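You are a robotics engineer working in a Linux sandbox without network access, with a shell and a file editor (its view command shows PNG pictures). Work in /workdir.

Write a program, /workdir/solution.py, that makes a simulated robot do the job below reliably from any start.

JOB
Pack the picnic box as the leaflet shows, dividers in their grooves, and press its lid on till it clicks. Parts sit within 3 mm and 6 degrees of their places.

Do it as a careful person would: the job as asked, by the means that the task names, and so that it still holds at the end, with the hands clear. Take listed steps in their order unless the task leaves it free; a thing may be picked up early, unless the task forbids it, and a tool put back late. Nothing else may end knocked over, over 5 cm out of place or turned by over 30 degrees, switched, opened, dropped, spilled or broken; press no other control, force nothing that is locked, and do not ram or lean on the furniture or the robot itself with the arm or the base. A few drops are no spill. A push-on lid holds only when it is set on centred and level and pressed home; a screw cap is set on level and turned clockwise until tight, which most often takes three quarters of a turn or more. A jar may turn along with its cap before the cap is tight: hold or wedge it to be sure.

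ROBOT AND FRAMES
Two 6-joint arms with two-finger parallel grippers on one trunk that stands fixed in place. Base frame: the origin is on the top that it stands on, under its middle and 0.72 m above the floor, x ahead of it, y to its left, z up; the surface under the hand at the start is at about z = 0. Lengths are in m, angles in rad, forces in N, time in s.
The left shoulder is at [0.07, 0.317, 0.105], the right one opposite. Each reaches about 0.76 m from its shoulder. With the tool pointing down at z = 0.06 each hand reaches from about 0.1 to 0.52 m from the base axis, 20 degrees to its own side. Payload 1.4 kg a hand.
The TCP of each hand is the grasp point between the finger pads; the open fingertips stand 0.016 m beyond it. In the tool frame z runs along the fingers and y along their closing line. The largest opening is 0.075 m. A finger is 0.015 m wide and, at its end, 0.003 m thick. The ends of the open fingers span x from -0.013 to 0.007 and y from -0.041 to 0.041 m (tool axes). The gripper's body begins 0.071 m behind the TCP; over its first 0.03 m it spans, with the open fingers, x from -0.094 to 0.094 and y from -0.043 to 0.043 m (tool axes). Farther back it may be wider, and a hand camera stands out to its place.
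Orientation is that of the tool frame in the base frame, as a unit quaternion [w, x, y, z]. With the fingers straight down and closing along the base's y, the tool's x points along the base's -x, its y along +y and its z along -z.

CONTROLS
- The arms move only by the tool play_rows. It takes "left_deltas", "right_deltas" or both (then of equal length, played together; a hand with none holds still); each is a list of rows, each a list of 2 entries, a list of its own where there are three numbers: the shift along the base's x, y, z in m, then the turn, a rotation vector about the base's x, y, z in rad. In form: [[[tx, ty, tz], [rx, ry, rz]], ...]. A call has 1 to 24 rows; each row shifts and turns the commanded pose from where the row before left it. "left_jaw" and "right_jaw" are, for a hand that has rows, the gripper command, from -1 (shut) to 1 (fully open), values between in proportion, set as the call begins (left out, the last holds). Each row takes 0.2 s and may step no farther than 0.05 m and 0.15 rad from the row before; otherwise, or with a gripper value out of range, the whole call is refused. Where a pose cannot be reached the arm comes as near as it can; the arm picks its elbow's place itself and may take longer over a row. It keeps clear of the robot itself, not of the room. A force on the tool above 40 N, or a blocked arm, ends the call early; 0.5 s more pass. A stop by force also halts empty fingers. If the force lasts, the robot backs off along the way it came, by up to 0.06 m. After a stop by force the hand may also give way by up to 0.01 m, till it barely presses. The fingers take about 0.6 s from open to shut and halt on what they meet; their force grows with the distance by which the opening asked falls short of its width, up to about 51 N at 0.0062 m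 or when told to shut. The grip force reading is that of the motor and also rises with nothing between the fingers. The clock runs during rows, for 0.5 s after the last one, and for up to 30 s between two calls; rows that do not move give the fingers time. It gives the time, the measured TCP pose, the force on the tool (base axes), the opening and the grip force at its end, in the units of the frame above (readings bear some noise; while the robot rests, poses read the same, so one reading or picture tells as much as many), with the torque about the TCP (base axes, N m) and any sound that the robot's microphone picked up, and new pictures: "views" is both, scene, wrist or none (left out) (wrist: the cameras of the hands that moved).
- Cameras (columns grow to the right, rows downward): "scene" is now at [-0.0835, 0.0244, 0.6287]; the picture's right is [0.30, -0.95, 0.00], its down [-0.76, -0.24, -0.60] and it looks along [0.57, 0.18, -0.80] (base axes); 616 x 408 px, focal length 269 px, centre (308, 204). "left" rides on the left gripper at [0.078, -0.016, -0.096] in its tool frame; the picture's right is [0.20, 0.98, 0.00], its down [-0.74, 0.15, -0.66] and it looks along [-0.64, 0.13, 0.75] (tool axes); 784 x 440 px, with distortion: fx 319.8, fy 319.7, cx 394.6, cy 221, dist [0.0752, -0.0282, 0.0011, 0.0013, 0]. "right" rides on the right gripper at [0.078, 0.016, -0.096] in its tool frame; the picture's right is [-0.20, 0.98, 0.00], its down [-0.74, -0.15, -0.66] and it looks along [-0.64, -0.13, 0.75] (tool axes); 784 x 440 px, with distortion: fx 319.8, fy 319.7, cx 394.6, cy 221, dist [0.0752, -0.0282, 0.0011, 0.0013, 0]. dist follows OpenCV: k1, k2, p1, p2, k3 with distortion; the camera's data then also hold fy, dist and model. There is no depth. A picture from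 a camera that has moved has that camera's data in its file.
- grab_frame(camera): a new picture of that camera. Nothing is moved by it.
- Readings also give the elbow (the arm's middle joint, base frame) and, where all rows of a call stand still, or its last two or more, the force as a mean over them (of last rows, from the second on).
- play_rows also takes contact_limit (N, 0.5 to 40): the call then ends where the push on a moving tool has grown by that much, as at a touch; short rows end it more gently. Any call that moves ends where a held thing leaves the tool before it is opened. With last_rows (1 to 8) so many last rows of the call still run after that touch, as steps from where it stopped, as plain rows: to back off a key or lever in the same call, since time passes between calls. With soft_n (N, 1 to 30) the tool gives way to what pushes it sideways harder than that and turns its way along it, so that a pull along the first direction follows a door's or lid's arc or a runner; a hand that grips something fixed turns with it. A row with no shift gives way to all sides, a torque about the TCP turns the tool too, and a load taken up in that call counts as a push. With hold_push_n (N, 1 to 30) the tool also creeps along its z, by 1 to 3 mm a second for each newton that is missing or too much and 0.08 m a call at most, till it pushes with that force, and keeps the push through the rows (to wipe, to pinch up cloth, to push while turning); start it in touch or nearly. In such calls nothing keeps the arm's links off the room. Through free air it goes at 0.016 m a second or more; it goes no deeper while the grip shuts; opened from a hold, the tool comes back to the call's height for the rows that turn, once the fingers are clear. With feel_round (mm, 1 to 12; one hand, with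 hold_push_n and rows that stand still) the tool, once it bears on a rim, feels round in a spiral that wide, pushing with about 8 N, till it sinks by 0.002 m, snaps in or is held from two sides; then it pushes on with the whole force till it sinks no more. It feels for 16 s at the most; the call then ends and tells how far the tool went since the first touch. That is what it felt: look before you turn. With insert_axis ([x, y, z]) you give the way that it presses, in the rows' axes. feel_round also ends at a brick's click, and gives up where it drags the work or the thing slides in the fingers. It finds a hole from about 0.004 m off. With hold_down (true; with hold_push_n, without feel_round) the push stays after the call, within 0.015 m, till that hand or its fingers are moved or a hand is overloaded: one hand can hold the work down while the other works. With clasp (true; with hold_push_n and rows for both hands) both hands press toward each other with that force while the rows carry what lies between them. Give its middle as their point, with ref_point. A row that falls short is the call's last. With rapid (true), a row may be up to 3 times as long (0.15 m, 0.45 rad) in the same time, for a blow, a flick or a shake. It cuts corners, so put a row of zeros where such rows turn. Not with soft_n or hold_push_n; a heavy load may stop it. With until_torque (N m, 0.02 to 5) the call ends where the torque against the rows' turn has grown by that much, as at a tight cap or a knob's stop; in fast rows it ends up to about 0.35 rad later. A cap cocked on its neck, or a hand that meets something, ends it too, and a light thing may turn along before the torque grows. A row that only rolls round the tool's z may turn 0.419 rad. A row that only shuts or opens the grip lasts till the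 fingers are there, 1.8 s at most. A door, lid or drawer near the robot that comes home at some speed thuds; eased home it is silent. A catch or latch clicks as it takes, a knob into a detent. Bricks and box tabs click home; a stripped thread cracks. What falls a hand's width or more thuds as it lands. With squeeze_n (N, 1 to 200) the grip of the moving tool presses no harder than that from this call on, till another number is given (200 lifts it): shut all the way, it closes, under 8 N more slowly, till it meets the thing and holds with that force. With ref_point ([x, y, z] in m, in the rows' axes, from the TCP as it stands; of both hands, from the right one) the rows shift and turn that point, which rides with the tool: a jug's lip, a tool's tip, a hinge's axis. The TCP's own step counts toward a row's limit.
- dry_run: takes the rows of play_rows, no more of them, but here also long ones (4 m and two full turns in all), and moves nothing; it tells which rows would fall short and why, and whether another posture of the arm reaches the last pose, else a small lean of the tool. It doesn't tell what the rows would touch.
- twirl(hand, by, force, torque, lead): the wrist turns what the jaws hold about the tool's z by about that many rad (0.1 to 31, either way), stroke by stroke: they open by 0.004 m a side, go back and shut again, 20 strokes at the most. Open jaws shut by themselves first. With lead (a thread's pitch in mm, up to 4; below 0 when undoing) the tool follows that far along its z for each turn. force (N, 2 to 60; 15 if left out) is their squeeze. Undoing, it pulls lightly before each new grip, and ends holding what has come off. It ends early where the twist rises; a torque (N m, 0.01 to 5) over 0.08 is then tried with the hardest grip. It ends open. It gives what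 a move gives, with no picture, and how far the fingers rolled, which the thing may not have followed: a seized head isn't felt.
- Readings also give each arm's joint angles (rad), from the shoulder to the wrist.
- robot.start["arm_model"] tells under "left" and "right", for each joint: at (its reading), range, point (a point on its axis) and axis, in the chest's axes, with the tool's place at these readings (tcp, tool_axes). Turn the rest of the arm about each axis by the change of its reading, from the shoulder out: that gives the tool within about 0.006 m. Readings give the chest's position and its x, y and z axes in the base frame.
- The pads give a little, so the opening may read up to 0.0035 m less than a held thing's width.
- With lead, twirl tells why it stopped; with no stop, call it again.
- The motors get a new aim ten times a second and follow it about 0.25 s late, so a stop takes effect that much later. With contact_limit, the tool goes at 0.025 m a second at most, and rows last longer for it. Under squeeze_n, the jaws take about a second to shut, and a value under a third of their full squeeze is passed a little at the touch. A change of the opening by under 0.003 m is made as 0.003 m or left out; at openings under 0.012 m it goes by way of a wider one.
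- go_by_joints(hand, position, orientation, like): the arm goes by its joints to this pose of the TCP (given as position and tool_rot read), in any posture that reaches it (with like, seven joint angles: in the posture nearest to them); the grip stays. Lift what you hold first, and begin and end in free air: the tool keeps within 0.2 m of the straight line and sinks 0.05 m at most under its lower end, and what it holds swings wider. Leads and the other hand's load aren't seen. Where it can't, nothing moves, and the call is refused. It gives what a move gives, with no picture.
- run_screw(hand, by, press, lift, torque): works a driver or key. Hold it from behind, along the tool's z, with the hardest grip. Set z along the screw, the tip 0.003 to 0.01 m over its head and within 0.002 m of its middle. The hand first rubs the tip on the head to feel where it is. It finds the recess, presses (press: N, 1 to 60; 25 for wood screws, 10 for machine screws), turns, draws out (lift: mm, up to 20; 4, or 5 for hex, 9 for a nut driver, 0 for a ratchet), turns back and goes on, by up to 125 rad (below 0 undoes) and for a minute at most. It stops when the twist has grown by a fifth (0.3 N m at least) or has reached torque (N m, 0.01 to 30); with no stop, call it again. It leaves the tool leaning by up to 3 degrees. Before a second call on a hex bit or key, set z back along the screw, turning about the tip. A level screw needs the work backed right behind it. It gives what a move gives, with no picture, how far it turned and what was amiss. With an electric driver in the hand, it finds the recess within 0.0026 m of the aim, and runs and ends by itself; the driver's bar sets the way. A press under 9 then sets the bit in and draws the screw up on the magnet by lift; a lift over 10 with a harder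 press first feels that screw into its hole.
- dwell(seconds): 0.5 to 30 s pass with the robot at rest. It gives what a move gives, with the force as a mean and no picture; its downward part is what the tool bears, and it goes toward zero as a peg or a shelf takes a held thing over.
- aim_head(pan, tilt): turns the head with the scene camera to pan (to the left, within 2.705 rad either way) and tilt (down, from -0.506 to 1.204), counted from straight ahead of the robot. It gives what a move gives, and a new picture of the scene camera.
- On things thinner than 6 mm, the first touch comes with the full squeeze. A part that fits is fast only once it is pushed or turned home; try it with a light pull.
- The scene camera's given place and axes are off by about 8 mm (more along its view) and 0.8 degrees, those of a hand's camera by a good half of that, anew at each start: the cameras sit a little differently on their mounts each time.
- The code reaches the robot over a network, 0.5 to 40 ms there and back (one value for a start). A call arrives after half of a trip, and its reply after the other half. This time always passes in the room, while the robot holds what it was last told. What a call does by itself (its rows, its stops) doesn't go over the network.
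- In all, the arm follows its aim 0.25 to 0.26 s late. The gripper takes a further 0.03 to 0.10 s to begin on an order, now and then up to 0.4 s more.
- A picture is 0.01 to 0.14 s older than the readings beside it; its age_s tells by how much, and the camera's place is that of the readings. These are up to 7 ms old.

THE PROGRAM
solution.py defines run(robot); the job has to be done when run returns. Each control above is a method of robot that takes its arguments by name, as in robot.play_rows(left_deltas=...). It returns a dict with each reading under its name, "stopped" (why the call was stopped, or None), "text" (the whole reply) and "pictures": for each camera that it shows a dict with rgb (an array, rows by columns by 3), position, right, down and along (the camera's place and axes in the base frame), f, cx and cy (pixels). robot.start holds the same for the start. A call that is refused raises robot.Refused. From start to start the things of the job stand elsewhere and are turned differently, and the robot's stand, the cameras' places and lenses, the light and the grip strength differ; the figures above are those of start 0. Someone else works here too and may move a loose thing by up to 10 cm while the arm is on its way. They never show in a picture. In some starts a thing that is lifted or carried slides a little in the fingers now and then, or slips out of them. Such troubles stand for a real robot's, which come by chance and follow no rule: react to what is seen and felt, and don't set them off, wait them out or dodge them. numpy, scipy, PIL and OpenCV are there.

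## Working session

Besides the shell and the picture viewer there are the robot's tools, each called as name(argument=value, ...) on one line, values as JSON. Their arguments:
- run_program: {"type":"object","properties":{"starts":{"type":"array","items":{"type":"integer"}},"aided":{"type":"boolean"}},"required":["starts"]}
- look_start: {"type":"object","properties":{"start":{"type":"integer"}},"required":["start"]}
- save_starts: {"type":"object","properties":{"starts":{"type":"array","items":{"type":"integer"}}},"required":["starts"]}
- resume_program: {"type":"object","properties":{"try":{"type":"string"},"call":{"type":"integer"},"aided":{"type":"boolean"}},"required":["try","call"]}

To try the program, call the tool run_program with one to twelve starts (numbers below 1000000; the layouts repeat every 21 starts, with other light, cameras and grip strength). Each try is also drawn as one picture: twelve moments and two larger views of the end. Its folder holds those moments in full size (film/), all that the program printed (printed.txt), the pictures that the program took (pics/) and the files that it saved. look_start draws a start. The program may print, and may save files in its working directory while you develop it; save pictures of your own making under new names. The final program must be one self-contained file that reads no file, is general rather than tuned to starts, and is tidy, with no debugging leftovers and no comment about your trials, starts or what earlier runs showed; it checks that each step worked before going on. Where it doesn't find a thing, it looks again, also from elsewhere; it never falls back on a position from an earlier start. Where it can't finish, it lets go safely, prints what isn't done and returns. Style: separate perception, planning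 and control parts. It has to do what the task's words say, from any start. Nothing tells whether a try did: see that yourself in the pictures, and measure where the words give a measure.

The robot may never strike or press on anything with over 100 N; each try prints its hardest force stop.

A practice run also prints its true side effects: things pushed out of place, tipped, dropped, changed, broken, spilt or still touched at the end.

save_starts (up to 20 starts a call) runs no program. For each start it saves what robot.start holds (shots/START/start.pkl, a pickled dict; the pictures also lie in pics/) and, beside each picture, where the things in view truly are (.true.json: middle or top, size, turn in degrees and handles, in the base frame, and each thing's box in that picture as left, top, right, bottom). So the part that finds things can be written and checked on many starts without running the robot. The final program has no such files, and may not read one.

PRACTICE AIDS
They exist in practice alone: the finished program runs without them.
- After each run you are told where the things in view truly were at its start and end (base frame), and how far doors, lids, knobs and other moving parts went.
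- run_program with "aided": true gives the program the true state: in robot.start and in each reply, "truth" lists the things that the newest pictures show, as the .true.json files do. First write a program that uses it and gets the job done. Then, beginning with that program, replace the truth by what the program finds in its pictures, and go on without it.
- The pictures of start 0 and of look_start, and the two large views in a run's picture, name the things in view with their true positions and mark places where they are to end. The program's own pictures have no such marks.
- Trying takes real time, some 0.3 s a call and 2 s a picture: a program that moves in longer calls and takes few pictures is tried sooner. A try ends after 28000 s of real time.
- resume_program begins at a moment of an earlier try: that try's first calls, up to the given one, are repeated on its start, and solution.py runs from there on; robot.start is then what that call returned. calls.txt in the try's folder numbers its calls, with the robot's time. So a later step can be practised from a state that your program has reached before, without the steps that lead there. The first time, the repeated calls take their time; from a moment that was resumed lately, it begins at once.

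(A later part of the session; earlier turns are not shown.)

```bash
cd /workdir && ls && wc -l src/*.py && cat src/f_control.py
```

```text
__pycache__
a.py
b.py
ba0.py
bt.py
build.py
cal.py
col.py
crop.py
dev.py
e.py
e.txt
e2.txt
fin.py
fing.py
fit0.py
held.py
inh.py
jt.py
jw.py
lag.py
lag2.py
ld.py
lg.py
lg.sh
main.py
mon.txt
mont.py
pics
pk.py
probe.py
rd.py
rec.py
rect.py
rel.py
replay.py
runs
rv.py
shots
smoke.py
snap.py
sol_rec.py
solution.py
src
src_bak1
start0
sub.py
t_fing.py
t_fing2.py
t_log.py
t_plan.py
t_scene.py
tr.py
tune.py
v
viz.py
x_drag.py
zm.py
zoom.py
    91 src/a_geom.py
   257 src/b_parts.py
   269 src/c_image.py
   664 src/d_scene.py
   401 src/e_plan.py
   611 src/f_control.py
  2293 total
# ======================================================================================
# Control: moving an arm
# ======================================================================================

class Setback(Exception):
    """A step did not work out and has to be begun again."""


class Slip(Setback):
    """The robot reports that the held thing has left the fingers; with soft food that is often a false alarm."""


class Arm:
    """Moves one hand, and passes on to the scene what the robot reports."""

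    STRIDE, SWING, ROWS = 0.04, 0.14, 24
    STICTION = np.array([6, 7, 12, 10, 7, 6]) * 1e-3    # how far a joint's aim may stray before it follows
    SETTLING = (2.2, -1.6, 1.05, -0.5, 0)

    def __init__(self, robot, planner, hand):
        self.robot, self.planner, self.scene, self.hand = robot, planner, planner.scene, hand
        self.command, self.settled = hand.reading, 1
        self.snapped = False    # whether the lid has been heard to snap on while this hand held it

    def _length(self, step):
        return max(norm(step[:3]) / self.STRIDE, norm(step[3:]) / self.SWING)

    def _falls_short(self, reply):
        return any(key.startswith(self.hand.name + " hand") for key in reply)

    def play(self, *readings, still=0, opening=None, **options):
        """Lead the arm through readings, a row or more for each."""
        name, rows = self.hand.name, []
        for start, end in zip((self.command, *readings), readings):
            step = step_between(start, end)
            count = int(self._length(step)) + 1
            rows += [(step / count).reshape(2, 3).tolist()] * count
        rows += [[[0, 0, 0], [0, 0, 0]]] * still
        if opening is not None:
            options[name + "_jaw"] = float(np.clip(2 * opening / OPEN - 1, -1, 1))
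        for first in range(0, len(rows), self.ROWS):
            try:
                reply = self.robot.play_rows(**{name + "_deltas": rows[first:first + self.ROWS]}, **options)
            except self.robot.Refused as refusal:
                self.resume()
                raise Setback(str(refusal))
            self.scene.read(reply)
            self.snapped |= self.hand.held is self.scene.lid and any(word in reply.get("heard", "") for word in ("snap", "click"))
            log("HEARD", reply["heard"]) if "heard" in reply else 0  #DEV
            short = self._falls_short(reply)
            if readings and (short or "force" in (reply["stopped"] or "")):
                self.planner.barred.append((self.hand, self.hand.truth(readings[-1])))
            if short or reply["stopped"]:
                log("STOP", reply["stopped"], [(k, v) for k, v in reply.items() if " hand" in k])  #DEV
                self.resume()
                reason = reply["stopped"] or "the arm does not reach there"
                raise Slip(reason) if "left the tool" in reason else Setback(reason)
        self.command = readings[-1] if readings else self.command

    def resume(self):
        """Go on from where the tool has got to."""
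        self.command, self.settled = self.hand.reading, 0

    def _reading_for(self, pose):
        reading = self.hand.reading_for(pose)
        if self.hand.linkage.joints(reading)[2] < Linkage.BEND + 0.08:
            self.planner.barred.append((self.hand, pose))
            raise Setback("the arm would be overstretched")
        return reading

    def _rocked(self, reading, amount):
        """A reading with every joint rocked a little, in the way that shifts the fingertips least."""
        linkage = self.hand.linkage
        joints = linkage.joints(reading)
        ways = np.array(list(itertools.product((1,), *[(1, -1)] * 4, (1,)))) * self.STICTION
        way = ways[norm((linkage.tool(joints + ways) - linkage.tool(joints))[:, :3, 3]).argmin()]
        rocked = (joints + amount * way).clip(np.minimum(linkage.LOW, joints), np.maximum(linkage.HIGH, joints))
        return linkage.tool(rocked) @ inverse(linkage.tool(joints)) @ reading

    def slide(self, *poses, settle=True, alarms=4, **options):
        """Go straight through true poses. Rocking the joints on the way keeps their friction from holding them back."""
        way = [self.command]
        for pose in poses:
            start, step = way[-1], step_between(way[-1], self._reading_for(pose))
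            count = max(int(max(norm(step[:3]) / (9 * MM), norm(step[3:]) / 0.07)) + 1, min(len(poses), 2))
            way += [stepped(start, step * k / count) for k in range(1, count + 1)]
        amounts = [1.6 * (-1) ** k for k in range(len(way) - 2, 0, -1)] + list(self.SETTLING if settle else [0])
        try:
            self.play(*map(self._rocked, way[1:] + way[-1:] * len(self.SETTLING), amounts), **options)
        except Slip:
            held = self.hand.held
            if not (alarms and held and not held.kind.squeeze and self.holds(self.hand.girth)):
                raise
            return self.slide(*poses, settle=settle, alarms=alarms - 1, **options)
        lag = step_between(self.command, self.hand.reading)
        log("   slide", lag * 1e3, self.hand.force)  #DEV
        if settle and (norm(lag[:3]) < 2.5 * MM or self.settled == 0):
            self.settled += 1
            self.command = stepped(self.command, lag / min(self.settled, 6))

    def miss(self, pose, lever=25 * MM):
        """How far the worst of the points within a lever's length of the pads is from where it should be."""
        step = step_between(self.hand.pose @ shift(*BITE), pose @ shift(*BITE))
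        return max(norm(step[:3]), lever * norm(step[3:]))

    def steer(self, goal, tolerance, lever=25 * MM, rounds=3, watch=(), **options):
        """Slide to a goal, which each look refines, until the tool is seen within the tolerance of it."""
        for _ in range(rounds):
            self.slide(goal(), **options)
            self.look(*watch)
            log("   miss", step_between(self.hand.pose, goal()) * 1e3)  #DEV
            if self.miss(goal(), lever) < tolerance:
                return
        if self.miss(goal(), lever) > tolerance + 3 * MM:
            raise Setback("the hand does not get where it should")

    def lowest(self, pose):
        """The height of the lowest point of the gripper, or of what it holds, at a tool pose."""
        return carry(pose, load_points(self.hand))[:, 2].min()

    def above(self, pose):
        """A pose raised clear of everything on the table, with the wrist bent no further than it can."""
        linkage = self.hand.linkage
        reading = self.hand.reading_for(raised(self.hand, pose, max(self.planner.cruise() - self.lowest(pose), 0)))
        joints = linkage.joints(reading)
        eased = np.r_[joints[:3], joints.clip(linkage.LOW + 0.03, linkage.HIGH - 0.03)[3:]]
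        return self.hand.truth(linkage.tool(eased) @ inverse(linkage.tool(joints)) @ reading)

    def rise(self):
        if self.lowest(self.hand.pose) < self.planner.cruise() - 8 * MM:
            self.slide(self.above(self.hand.pose), settle=False)
        if self.lowest(self.hand.pose) < self.planner.cruise() - 14 * MM:
            self.resume()
            self.slide(self.above(self.hand.pose))

    def reaches(self, *poses):
        """Ask the robot whether it would travel to a true pose and slide on to others; if not, the last is barred."""
        self.rise()
        readings = [self.hand.reading_for(pose) for pose in poses]
        way = [self.command, *self.planner.route(self.hand, self.hand.reading, readings[0])[5::5], *readings[1:]]
        rows = [step_between(start, end).reshape(2, 3).tolist() for start, end in zip(way, way[1:])]
        reply = self.robot.dry_run(**{self.hand.name + "_deltas": rows})
        if self._falls_short(reply):
            log("BARRED", reply["text"][:130])  #DEV
            self.planner.barred.append((self.hand, poses[-1]))
        return not self._falls_short(reply)

    def travel(self, pose, opening=None):
        """Go over everything on the table to a true pose."""
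        self.rise()
        way, kept = self.planner.route(self.hand, self.hand.reading, self._reading_for(pose)), [self.command]
        for reading, after in zip(way[1:], way[2:]):
            turned = abs(self.hand.linkage.joints(after) - self.hand.linkage.joints(kept[-1]))[:3].max()
            if self._length(step_between(kept[-1], after)) >= 1 or turned > self.SWING:
                kept.append(reading)
        self.play(*kept[1:], way[-1], still=2, opening=opening)
        log("   travel", step_between(self.hand.pose, pose) * 1e3)  #DEV

    def look(self, *watch):
        """Take a picture, which has to show the watched things."""
        self.scene.observe(self.hand.name, self.robot.grab_frame(camera=self.hand.name)["pictures"][self.hand.name])
        self.expect(*watch)

    def expect(self, *things):
        for thing in things:
            if not self.scene.shows(thing):
                if thing is not self.hand.held:
                    self.scene.lose(thing)
                raise Setback("the %s is not where it was" % thing.kind.name)

    def work_jaws(self, *readings, **order):
        """Give the fingers an order and time; food that gives in them is easily reported as gone, so that is ignored."""
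        with contextlib.suppress(Setback):
            self.play(*readings, still=not readings, **order)

    def close(self, width, squeeze):
        """Shut the fingers on something of a width, with a force or else till it is slightly dented; tells if they hold it."""
        if squeeze:
            self.play(still=1, opening=0, squeeze_n=squeeze)
            return self.holds(width)
        start, force = self.hand.width, 1
        for tries_left in range(4, -1, -1):
            self.work_jaws(shift(z=0.2 * MM) @ self.command, self.command, opening=0, squeeze_n=force)
            dent = width - self.hand.width
            log(" nip", "%.1f" % ((start - width) * 1e3), force, "%.1f" % (dent * 1e3), self.hand.grip)  #DEV
            if dent > width / 3:
                return False
            if (1.5 * MM < dent < 4.6 * MM and self.hand.grip < 3.5) or not tries_left:
                break
            force = min(self.hand.grip + 0.6, 3) if dent < 0 and self.hand.grip > 1.3 else 1
            self.work_jaws(opening=max(start, width + RUN_UPS[0]), squeeze_n=200)
        self.work_jaws(opening=self.hand.width + 0.2 * MM, squeeze_n=200)
        return dent > 1.5 * MM or self.holds(width)

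    def holds(self, width):
        """Whether the fingers bear on something of about this width."""
        forces = [self.hand.grip]
        while np.mean(forces) < 1.2 and len(forces) < 3:
            self.work_jaws()
            forces.append(self.hand.grip)
        log(" holds", self.hand.width * 1e3, width * 1e3, forces)  #DEV
        return np.mean(forces) > 0.5 and 0.5 * width < self.hand.width < 1.2 * width + 3 * MM


# ======================================================================================
# Control: the job
# ======================================================================================

class Packer:
    """Packs the parts one by one, and checks each step by sight or touch."""

    ATTEMPTS = 12

    def __init__(self, robot):
        self.robot, self.scene = robot, Scene(robot.start)
        self.planner = Planner(self.scene)
        self.arms = {hand: Arm(robot, self.planner, hand) for hand in self.planner.hands}
        self.attempts, self.placings = Counter(), Counter()
        self.reviews, self.reviewed = 0, False
        self.since = 0      # the count of pictures when the last review began
        self.move, self.unseen = None, 0
        self.gaze = robot.start["head pan, tilt"]

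    @property
    def closed(self):
        return any(arm.snapped for arm in self.arms.values())

    def run(self):
        self.scene.observe("scene", self.robot.start["pictures"]["scene"])
        self.finish()

    def finish(self):
        while (thing := self.upcoming()) and self.attempts[thing] < self.ATTEMPTS:
            checkpoint(self, thing)  #DEV
            self.attempts[thing] += 1
            try:
                self.advance(thing)
            except Setback as setback:
                print("Setback with the %s: %s" % (thing.kind.name, setback))
                log("SETBACK", setback)  #DEV
        self.withdraw()
        undone = [t.kind.name for t in self.scene.parts if not t.packed or self.planner.misfit(t) > 1]
        undone += ["lid"] * (not self.closed)
        print("Not done: " + ", ".join(undone) if undone else "The box is packed and its lid has clicked home.")

    def leeway(self, thing):
        """The share of the tolerance that a part may use up: little at first, more once it has been set right."""
        return max(min(0.5 + 0.17 * self.placings[thing], 1.2), 0.95 * (self.reviews > 0))

    def upcoming(self):
        """The thing to deal with next; the box itself stands for a look at it from both sides."""
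        scene = self.scene
        held = [hand.held for hand in self.arms if hand.held]
        if held or self.closed:
            return None if self.closed else held[0]
        part = self.planner.next_part()
        if not scene.box.sure or not (part or self.reviewed):
            return scene.box
        return part or scene.lid

    def advance(self, thing):
        """Bring a thing one stage nearer to where it belongs."""
        self.steady()
        if thing is self.scene.box:
            return self.review()
        self.locate(self.scene.box)
        if not isinstance(thing.parent, Hand):
            self.locate(thing)
            packable = thing.parent is self.scene.box and thing.kind is not LID
            if packable and (self.verified(thing) or not self.mendable(thing)):
                log("PACKED", thing.kind.name, "%.2f" % self.planner.misfit(thing))  #DEV
                thing.packed = True
                return
            if self.beyond_reach(thing):
                return self.rake(thing)
            self.pick(thing)
            self.reviewed &= thing.kind is LID or self.reviews > 2
        self.scene.focus, arm = thing, self.arms[thing.parent]
        if self.move.spot is not None or self.unseen > 1 or not self.planner.set_down(arm.hand, self.planner.delivery(thing), self.move.width):
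            self.set_aside(arm)
        elif thing.kind in DIVIDERS:
            self.insert(arm)
        elif thing.kind is LID:
< truncated lines 352-382 >
...tures"]["scene"])

    def make_way(self, arm, point):
        """Draw the other arm back if it stands near a point."""
        for other in self.arms.values():
            if other is not arm and self.planner.crowds(other.hand, arm.hand, point):
                other.travel(self.planner.parking(other.hand, point))

    def inspect(self, point, across=np.zeros(3), distance=0.07):
        """Look at a point with the hand that reaches it best, across a direction if one is given."""
        for _ in range(12):
            hand, pose = self.planner.viewpoint(point, across, distance)
            arm = self.arms[hand]
            self.make_way(arm, point)
            if arm.reaches(pose):
                break
        else:
            raise Setback("no hand gets a view of it")
        arm.travel(pose, opening=None if hand.held or hand.width > 20 * MM else OPEN)
        arm.look()
        return arm

    def review(self):
        """Look at the box from its long side and its short side, and note which parts are still in their places."""
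        box = self.scene.box
        self.locate(box)
        packed, self.since = [thing for thing in self.scene.parts if thing.packed], self.scene.count
        for thing in packed:
            thing.packed = not thing.kind.small
        try:
            for axis in (0, 1) if packed else (1,):
                self.inspect(box.middle, box.pose[:3, axis], 0.09)
        finally:
            for thing in packed:
                thing.packed = thing.seen > self.since and self.planner.misfit(thing) < 0.95
        self.reviewed = len(packed) == len(self.scene.parts)
        self.reviews += self.reviewed
        log("REVIEW", " ".join("%.2f" % self.planner.misfit(t) + "?" * (t.seen <= self.since) for t in packed))  #DEV

    def mendable(self, thing):
        """Whether a part that is off its place can be taken out again."""
        return self.attempts[thing] < self.ATTEMPTS - 2 and self.planner.choose(thing) is not None

    def verified(self, thing):
        """Whether a part in the box is in its place; if that is in doubt, it is looked at from two sides."""
        for axis in (0, 1):
            if thing.seen <= self.since or self.leeway(thing) < self.planner.misfit(thing) < 3:
                self.inspect(thing.middle, thing.pose[:3, axis] if thing.kind in DIVIDERS else self.scene.box.pose[:3, axis])
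        if thing.lost:
            raise Setback("it is not where it was put")
        return self.planner.misfit(thing) <= self.leeway(thing)

    def lookouts(self, thing):
        """Look ever more widely for a thing, pausing after each look."""
        yield
        if thing.parent:
            yield self.inspect(thing.middle, thing.pose[:3, 0])
        yield self.overview()
        if thing.known:
            yield self.inspect(thing.middle, distance=0.1)
        for hand, arm in self.arms.items():
            arm.travel(self.planner.parking(hand))
        for sideways, down in ((0, 0), (0.5, -0.15), (-0.6, 0), (0, 0.25)):
            yield self.overview(sideways, down)
        for point in self.planner.beats(thing):
            with contextlib.suppress(Setback):
                self.inspect(point, distance=0.1)
            yield

    def locate(self, thing):
        """Find a thing and confirm it from close by."""
        self.scene.focus = thing
        for _ in self.lookouts(thing):
            if not thing.lost and not thing.sure:
                count = self.scene.count
                for axis in (0, 1):
                    if not thing.sure:
                        self.inspect(thing.middle, np.zeros(3) if thing.kind.small and not axis else thing.pose[:3, axis])
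                if thing.seen > count:
                    thing.sure = True
                else:
                    self.scene.refute(thing)
                    if thing.kind.small and self.planner.next_part() is not thing:
                        raise Setback("it was something else")
            if not thing.lost:
                return
        self.scene.phantoms.clear()
        self.scene.unsearched[:] = 1
        self.attempts[thing] += self.ATTEMPTS // 3
        raise Setback("the %s is not to be found" % thing.kind.name)

    # ---- taking -----------------------------------------------------------------------

    def approach(self, thing, strokes):
        """Hover over a thing, ready for the best grip on it as it is seen from there."""
        prefer = None
        for _ in range(40):
            thing.reconsider()
            move = self.planner.choose(thing, prefer, strokes)
            if move is None:
                break
            arm, pose = self.arms[move.hand], thing.pose @ move.tool
            if prefer and prefer[0] is arm.hand and arm.miss(arm.above(pose), 0.06) < 25 * MM:
                if arm.reaches(arm.above(pose), pose):
                    return arm, move
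                continue
            log("pick", thing.kind.name, move.hand.name, np.array(move.cost) * (1, 1e3), thing.middle * 1e3, "tilt %.0f" % (np.arccos(-(thing.pose @ move.tool)[2, 2]) / DEG), move.spot is None)  #DEV
            self.make_way(arm, thing.middle)
            if arm.reaches(arm.above(pose), pose):
                arm.travel(arm.above(pose), move.opening - 7 * MM * (not thing.kind.squeeze))
                arm.look(thing)
                prefer = move.hand, pose
        self.planner.barred.clear()
        thing.sure = False
        raise Setback("no grip reaches it")

    def pick(self, thing, strokes=None):
        arm, move = self.approach(thing, strokes)
        height = carry(thing.pose, thing.kind.points)[:, 2].max() + 7 * MM - arm.lowest(thing.pose @ move.tool)
        arm.steer(lambda: raised(arm.hand, thing.pose @ move.tool, np.clip(height, 10 * MM, 40 * MM)), 3 * MM,
                  watch=[thing], opening=move.opening)
        if thing.reconsider():
            raise Setback("it lies the other way round")
        arm.steer(lambda: thing.pose @ move.tool, 1.8 * MM)
        if not arm.close(move.width, thing.kind.squeeze):
            arm.play(still=3, opening=move.opening, squeeze_n=200)
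            self.scene.lose(thing)
            raise Setback("the fingers did not close on it")
        self.scene.take(arm.hand, thing, inverse(move.tool), move.width)
        self.move, self.unseen = move, 0
        arm.rise()

    def beyond_reach(self, thing):
        """Whether a far part has no grip, or has withstood the grips tried on it."""
        far = thing.kind.small and self.planner.remoteness(thing) > EASY_REACH + 0.015
        return far and (self.attempts[thing] % 4 == 0 or self.planner.choose(thing) is None)

    def rake(self, thing):
        """Draw a part nearer under the lid, which is then in hand and has to be set aside."""
        lid = self.scene.lid
        self.locate(lid)
        strokes = self.planner.strokes(thing)
        if not strokes:
            raise Setback("it is out of reach")
        self.pick(lid, strokes)
        arm, stroke, seen = self.arms[lid.parent], self.move.stroke, thing.middle
        log("rake", len(stroke), stroke[0][:3, 3] * 1e3, stroke[-1][:3, 3] * 1e3)  #DEV
        goal, _ = self.bring(arm, lambda: shift(*(thing.middle - seen) * (1, 1, 0)) @ stroke[0], None)
        arm.steer(lambda: goal(shift(z=32 * MM)), 4 * MM, 0.1)
        arm.steer(goal, 3 * MM, 0.1)
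        ways = [pose @ inverse(stroke[0]) for pose in stroke[1:]]
        poses = [way @ goal() for way in ways]
        thing.put(ways[-2] @ thing.pose, spread(np.array([10, 10, 3]), 8))
        thing.sure = False
        arm.slide(*poses, settle=False)
        arm.rise()

    # ---- setting down -----------------------------------------------------------------

    def bring(self, arm, target, parent):
        """Carry the held thing to above a target; gives a function for the tool's pose there, and the room it has."""
        thing = arm.hand.held

        def goal(offset=np.eye(4)):
            return target() @ choice[0] @ offset @ inverse(thing.local)

        self.make_way(arm, target()[:3, 3])
        while choice := self.planner.set_down(arm.hand, target(), self.move.width):
            if arm.reaches(arm.above(goal()), goal()):
                break
        else:
            raise Setback("it cannot be set down as it is held")
        log("bring room", choice[1] * 1e3)  #DEV
        arm.travel(arm.above(goal()))
        arm.look(*[parent] * bool(parent))
        if not self.scene.shows(thing) and self.unseen < 2:
            self.unseen += 1
            raise Setback("it is not seen in the fingers")
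        return goal, choice[1]

    def release(self, arm, parent, opening):
        thing = arm.hand.held
        opening = min(max(opening, arm.hand.width + 3.2 * MM), OPEN)
        arm.play(still=2, opening=opening)
        if arm.hand.girth + 3 * MM < arm.hand.width < opening - 2.5 * MM:     # the fingers are wedged in something
            arm.play(still=2, opening=arm.hand.width - 3 * MM)
        self.scene.leave(arm.hand, parent, self.planner.place(thing)[2, 3] if parent else self.scene.level(thing.middle))
        self.placings[thing] += parent is not None
        arm.rise()
        if thing.kind in DIVIDERS:
            arm = self.inspect(thing.middle, thing.pose[:3, 0])
        else:
            arm.look()
        arm.expect(thing)
        log("DONE", thing.kind.name, "%.2f" % self.planner.misfit(thing), self.planner.error(thing))  #DEV

    def put(self, arm, target, parent):
        goal, room = self.bring(arm, target, parent)
        if parent is None and not self.planner.vacant(arm.hand.held, target()):
            raise Setback("something lies on the spot")
        if parent:
            arm.steer(lambda: shift(z=35 * MM) @ goal(), 1.2 * MM, watch=[parent])
        arm.steer(goal, (1.2 if parent else 2.5) * MM, rounds=2)
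        cupped = parent and arm.hand.held.kind in CAKES
        self.release(arm, parent, self.move.width + 2 * np.clip(room, 1.2 * MM, (1.7 if cupped else 6) * MM))

    def set_aside(self, arm):
        """Set the held thing down on a free spot, to be taken again in a better grip."""
        spot, hand = self.move.spot, arm.hand
        if spot is None or not self.planner.vacant(hand.held, spot) or not self.planner.set_down(hand, spot, self.move.width):
            spot = self.move.spot = self.planner.refuge(hand, self.move.width)
        if spot is None:
            raise Setback("there is no free spot for it")
        self.put(arm, lambda: spot, None)

    def lower(self, arm):
        """Lower the held thing where it is until it touches, and let go."""
        with contextlib.suppress(Setback):
            arm.slide(shift(z=-arm.lowest(arm.hand.pose)) @ arm.hand.pose, settle=False, contact_limit=4)
        self.release(arm, None, OPEN)

    def square(self, arm):
        """Press the held divider on the box's floor in a light grip, so that it sits square in the fingers."""
        thing, box = arm.hand.held, self.scene.box
        ratings = [self.planner.set_down(arm.hand, pose, self.move.width) for pose in self.planner.stands(thing)]
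        side = np.argmin([rating[2] if rating else np.inf for rating in ratings])
        goal, _ = self.bring(arm, lambda: self.planner.stands(thing)[side], box)
        arm.steer(lambda: goal(shift(z=14 * MM)), 2 * MM, watch=[box])
        arm.slide(goal(shift(z=-3 * MM)), settle=False, opening=0, squeeze_n=5)
        arm.close(self.move.width, thing.kind.squeeze)
        arm.look()
        self.scene.seat(arm.hand, FLOOR)
        log("   seated", twist_of(arm.hand.held.local @ self.move.tool) * 1e3, arm.hand.force)  #DEV

    def insert(self, arm):
        """Feel the far end into its groove and push it home along the box, then feel the near end down into its own."""
        thing, box = arm.hand.held, self.scene.box
        self.square(arm)
        goal, _ = self.bring(arm, lambda: self.planner.place(thing), box)
        half, near = thing.kind.half[0], -np.sign((goal() @ thing.local)[:3, 0] @ box.pose[:3, :2].sum(1))

        def stage(height, back, dip=7, far_side=0, near_side=0):
            """The tool's pose for the near end's height, the far end's dip and either end's sidestep, in mm."""
            end = shift(near * half)
            slant = turn(2, near * (near_side - far_side) * MM / half / 2) @ turn(1, -near * dip * MM / half / 2)
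            return goal(shift(near * back * MM, near_side * MM, height * MM) @ end @ slant @ inverse(end))

        def offset():
            """How far the divider's middle is from its place, back towards the near end and up."""
            there = inverse(goal() @ thing.local) @ thing.pose
            return near * there[0, 3], there[2, 3]

        arm.steer(lambda: stage(34, 9), 1.5 * MM, half, watch=[box, thing])
        arm.steer(lambda: stage(25, 9), 0.9 * MM, half)
        for sway, home in ((1.2, 2.2), (2, 2.8), (3, 3.4)):
            first = 5 if thing.kind is LONG_DIVIDER else 7.5
            ways = zip((first, first - 1, first - 2, first - 3, first - 4, 0, -1), sway * np.array([0, 1, -1, 1, -1, 0.4, 0]))
            arm.slide(*[stage(25, back, 7, side, side / 2) for back, side in ways])
            self.scene.jostle()
            arm.look()
            log("   home", np.array(offset()) * 1e3, self.planner.error(thing))  #DEV
            if offset()[0] < home * MM:
                break
        else:
            raise Setback("it has not found its first groove")
        arm.steer(lambda: stage(24, -0.6, 5), 0.9 * MM, half, rounds=2)
        ways = zip((22, 21, 20, 19, 18, 15), (0, 1.2, -1.2, 1.8, -1.8, 0))
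        arm.slide(*[stage(height, -0.5, 2, 0, side) for height, side in ways])
        for _ in range(2):
            self.scene.jostle()
            arm.look()
            log("   in", np.array(offset()) * 1e3, self.planner.error(thing), arm.hand.force)  #DEV
            if arm.hand.force[2] > 6 and offset()[1] > 9 * MM:
                raise Setback("it has not found its second groove")
            arm.slide(stage(-1, 0, 0))
        self.release(arm, box, 15 * MM)

    def cover(self, arm):
        """Set the lid on, centred and level, and press it ever harder until it snaps."""
        lid, box = arm.hand.held, self.scene.box
        goal, _ = self.bring(arm, lambda: self.planner.place(lid), box)
        arm.steer(lambda: goal(shift(z=24 * MM)), 1.5 * MM, 0.1, watch=[box])
        arm.steer(lambda: goal(shift(z=13 * MM)), 1 * MM, 0.1)
        seat = goal()
        arm.slide(shift(z=2 * MM) @ seat)
        for depth in range(3, 28, 4):
            if not arm.snapped and arm.hand.force[2] < 28:
                arm.play(arm.hand.reading_for(shift(z=-depth * MM) @ seat), still=2)
                log("   press", depth, arm.hand.force)  #DEV
        arm.slide(seat, settle=False)
        if not arm.snapped:
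            self.scene.jostle()
            raise Setback("it has not snapped on")
        self.release(arm, box, self.move.width + 16 * MM)


def run(robot):
    Packer(robot).run()
```

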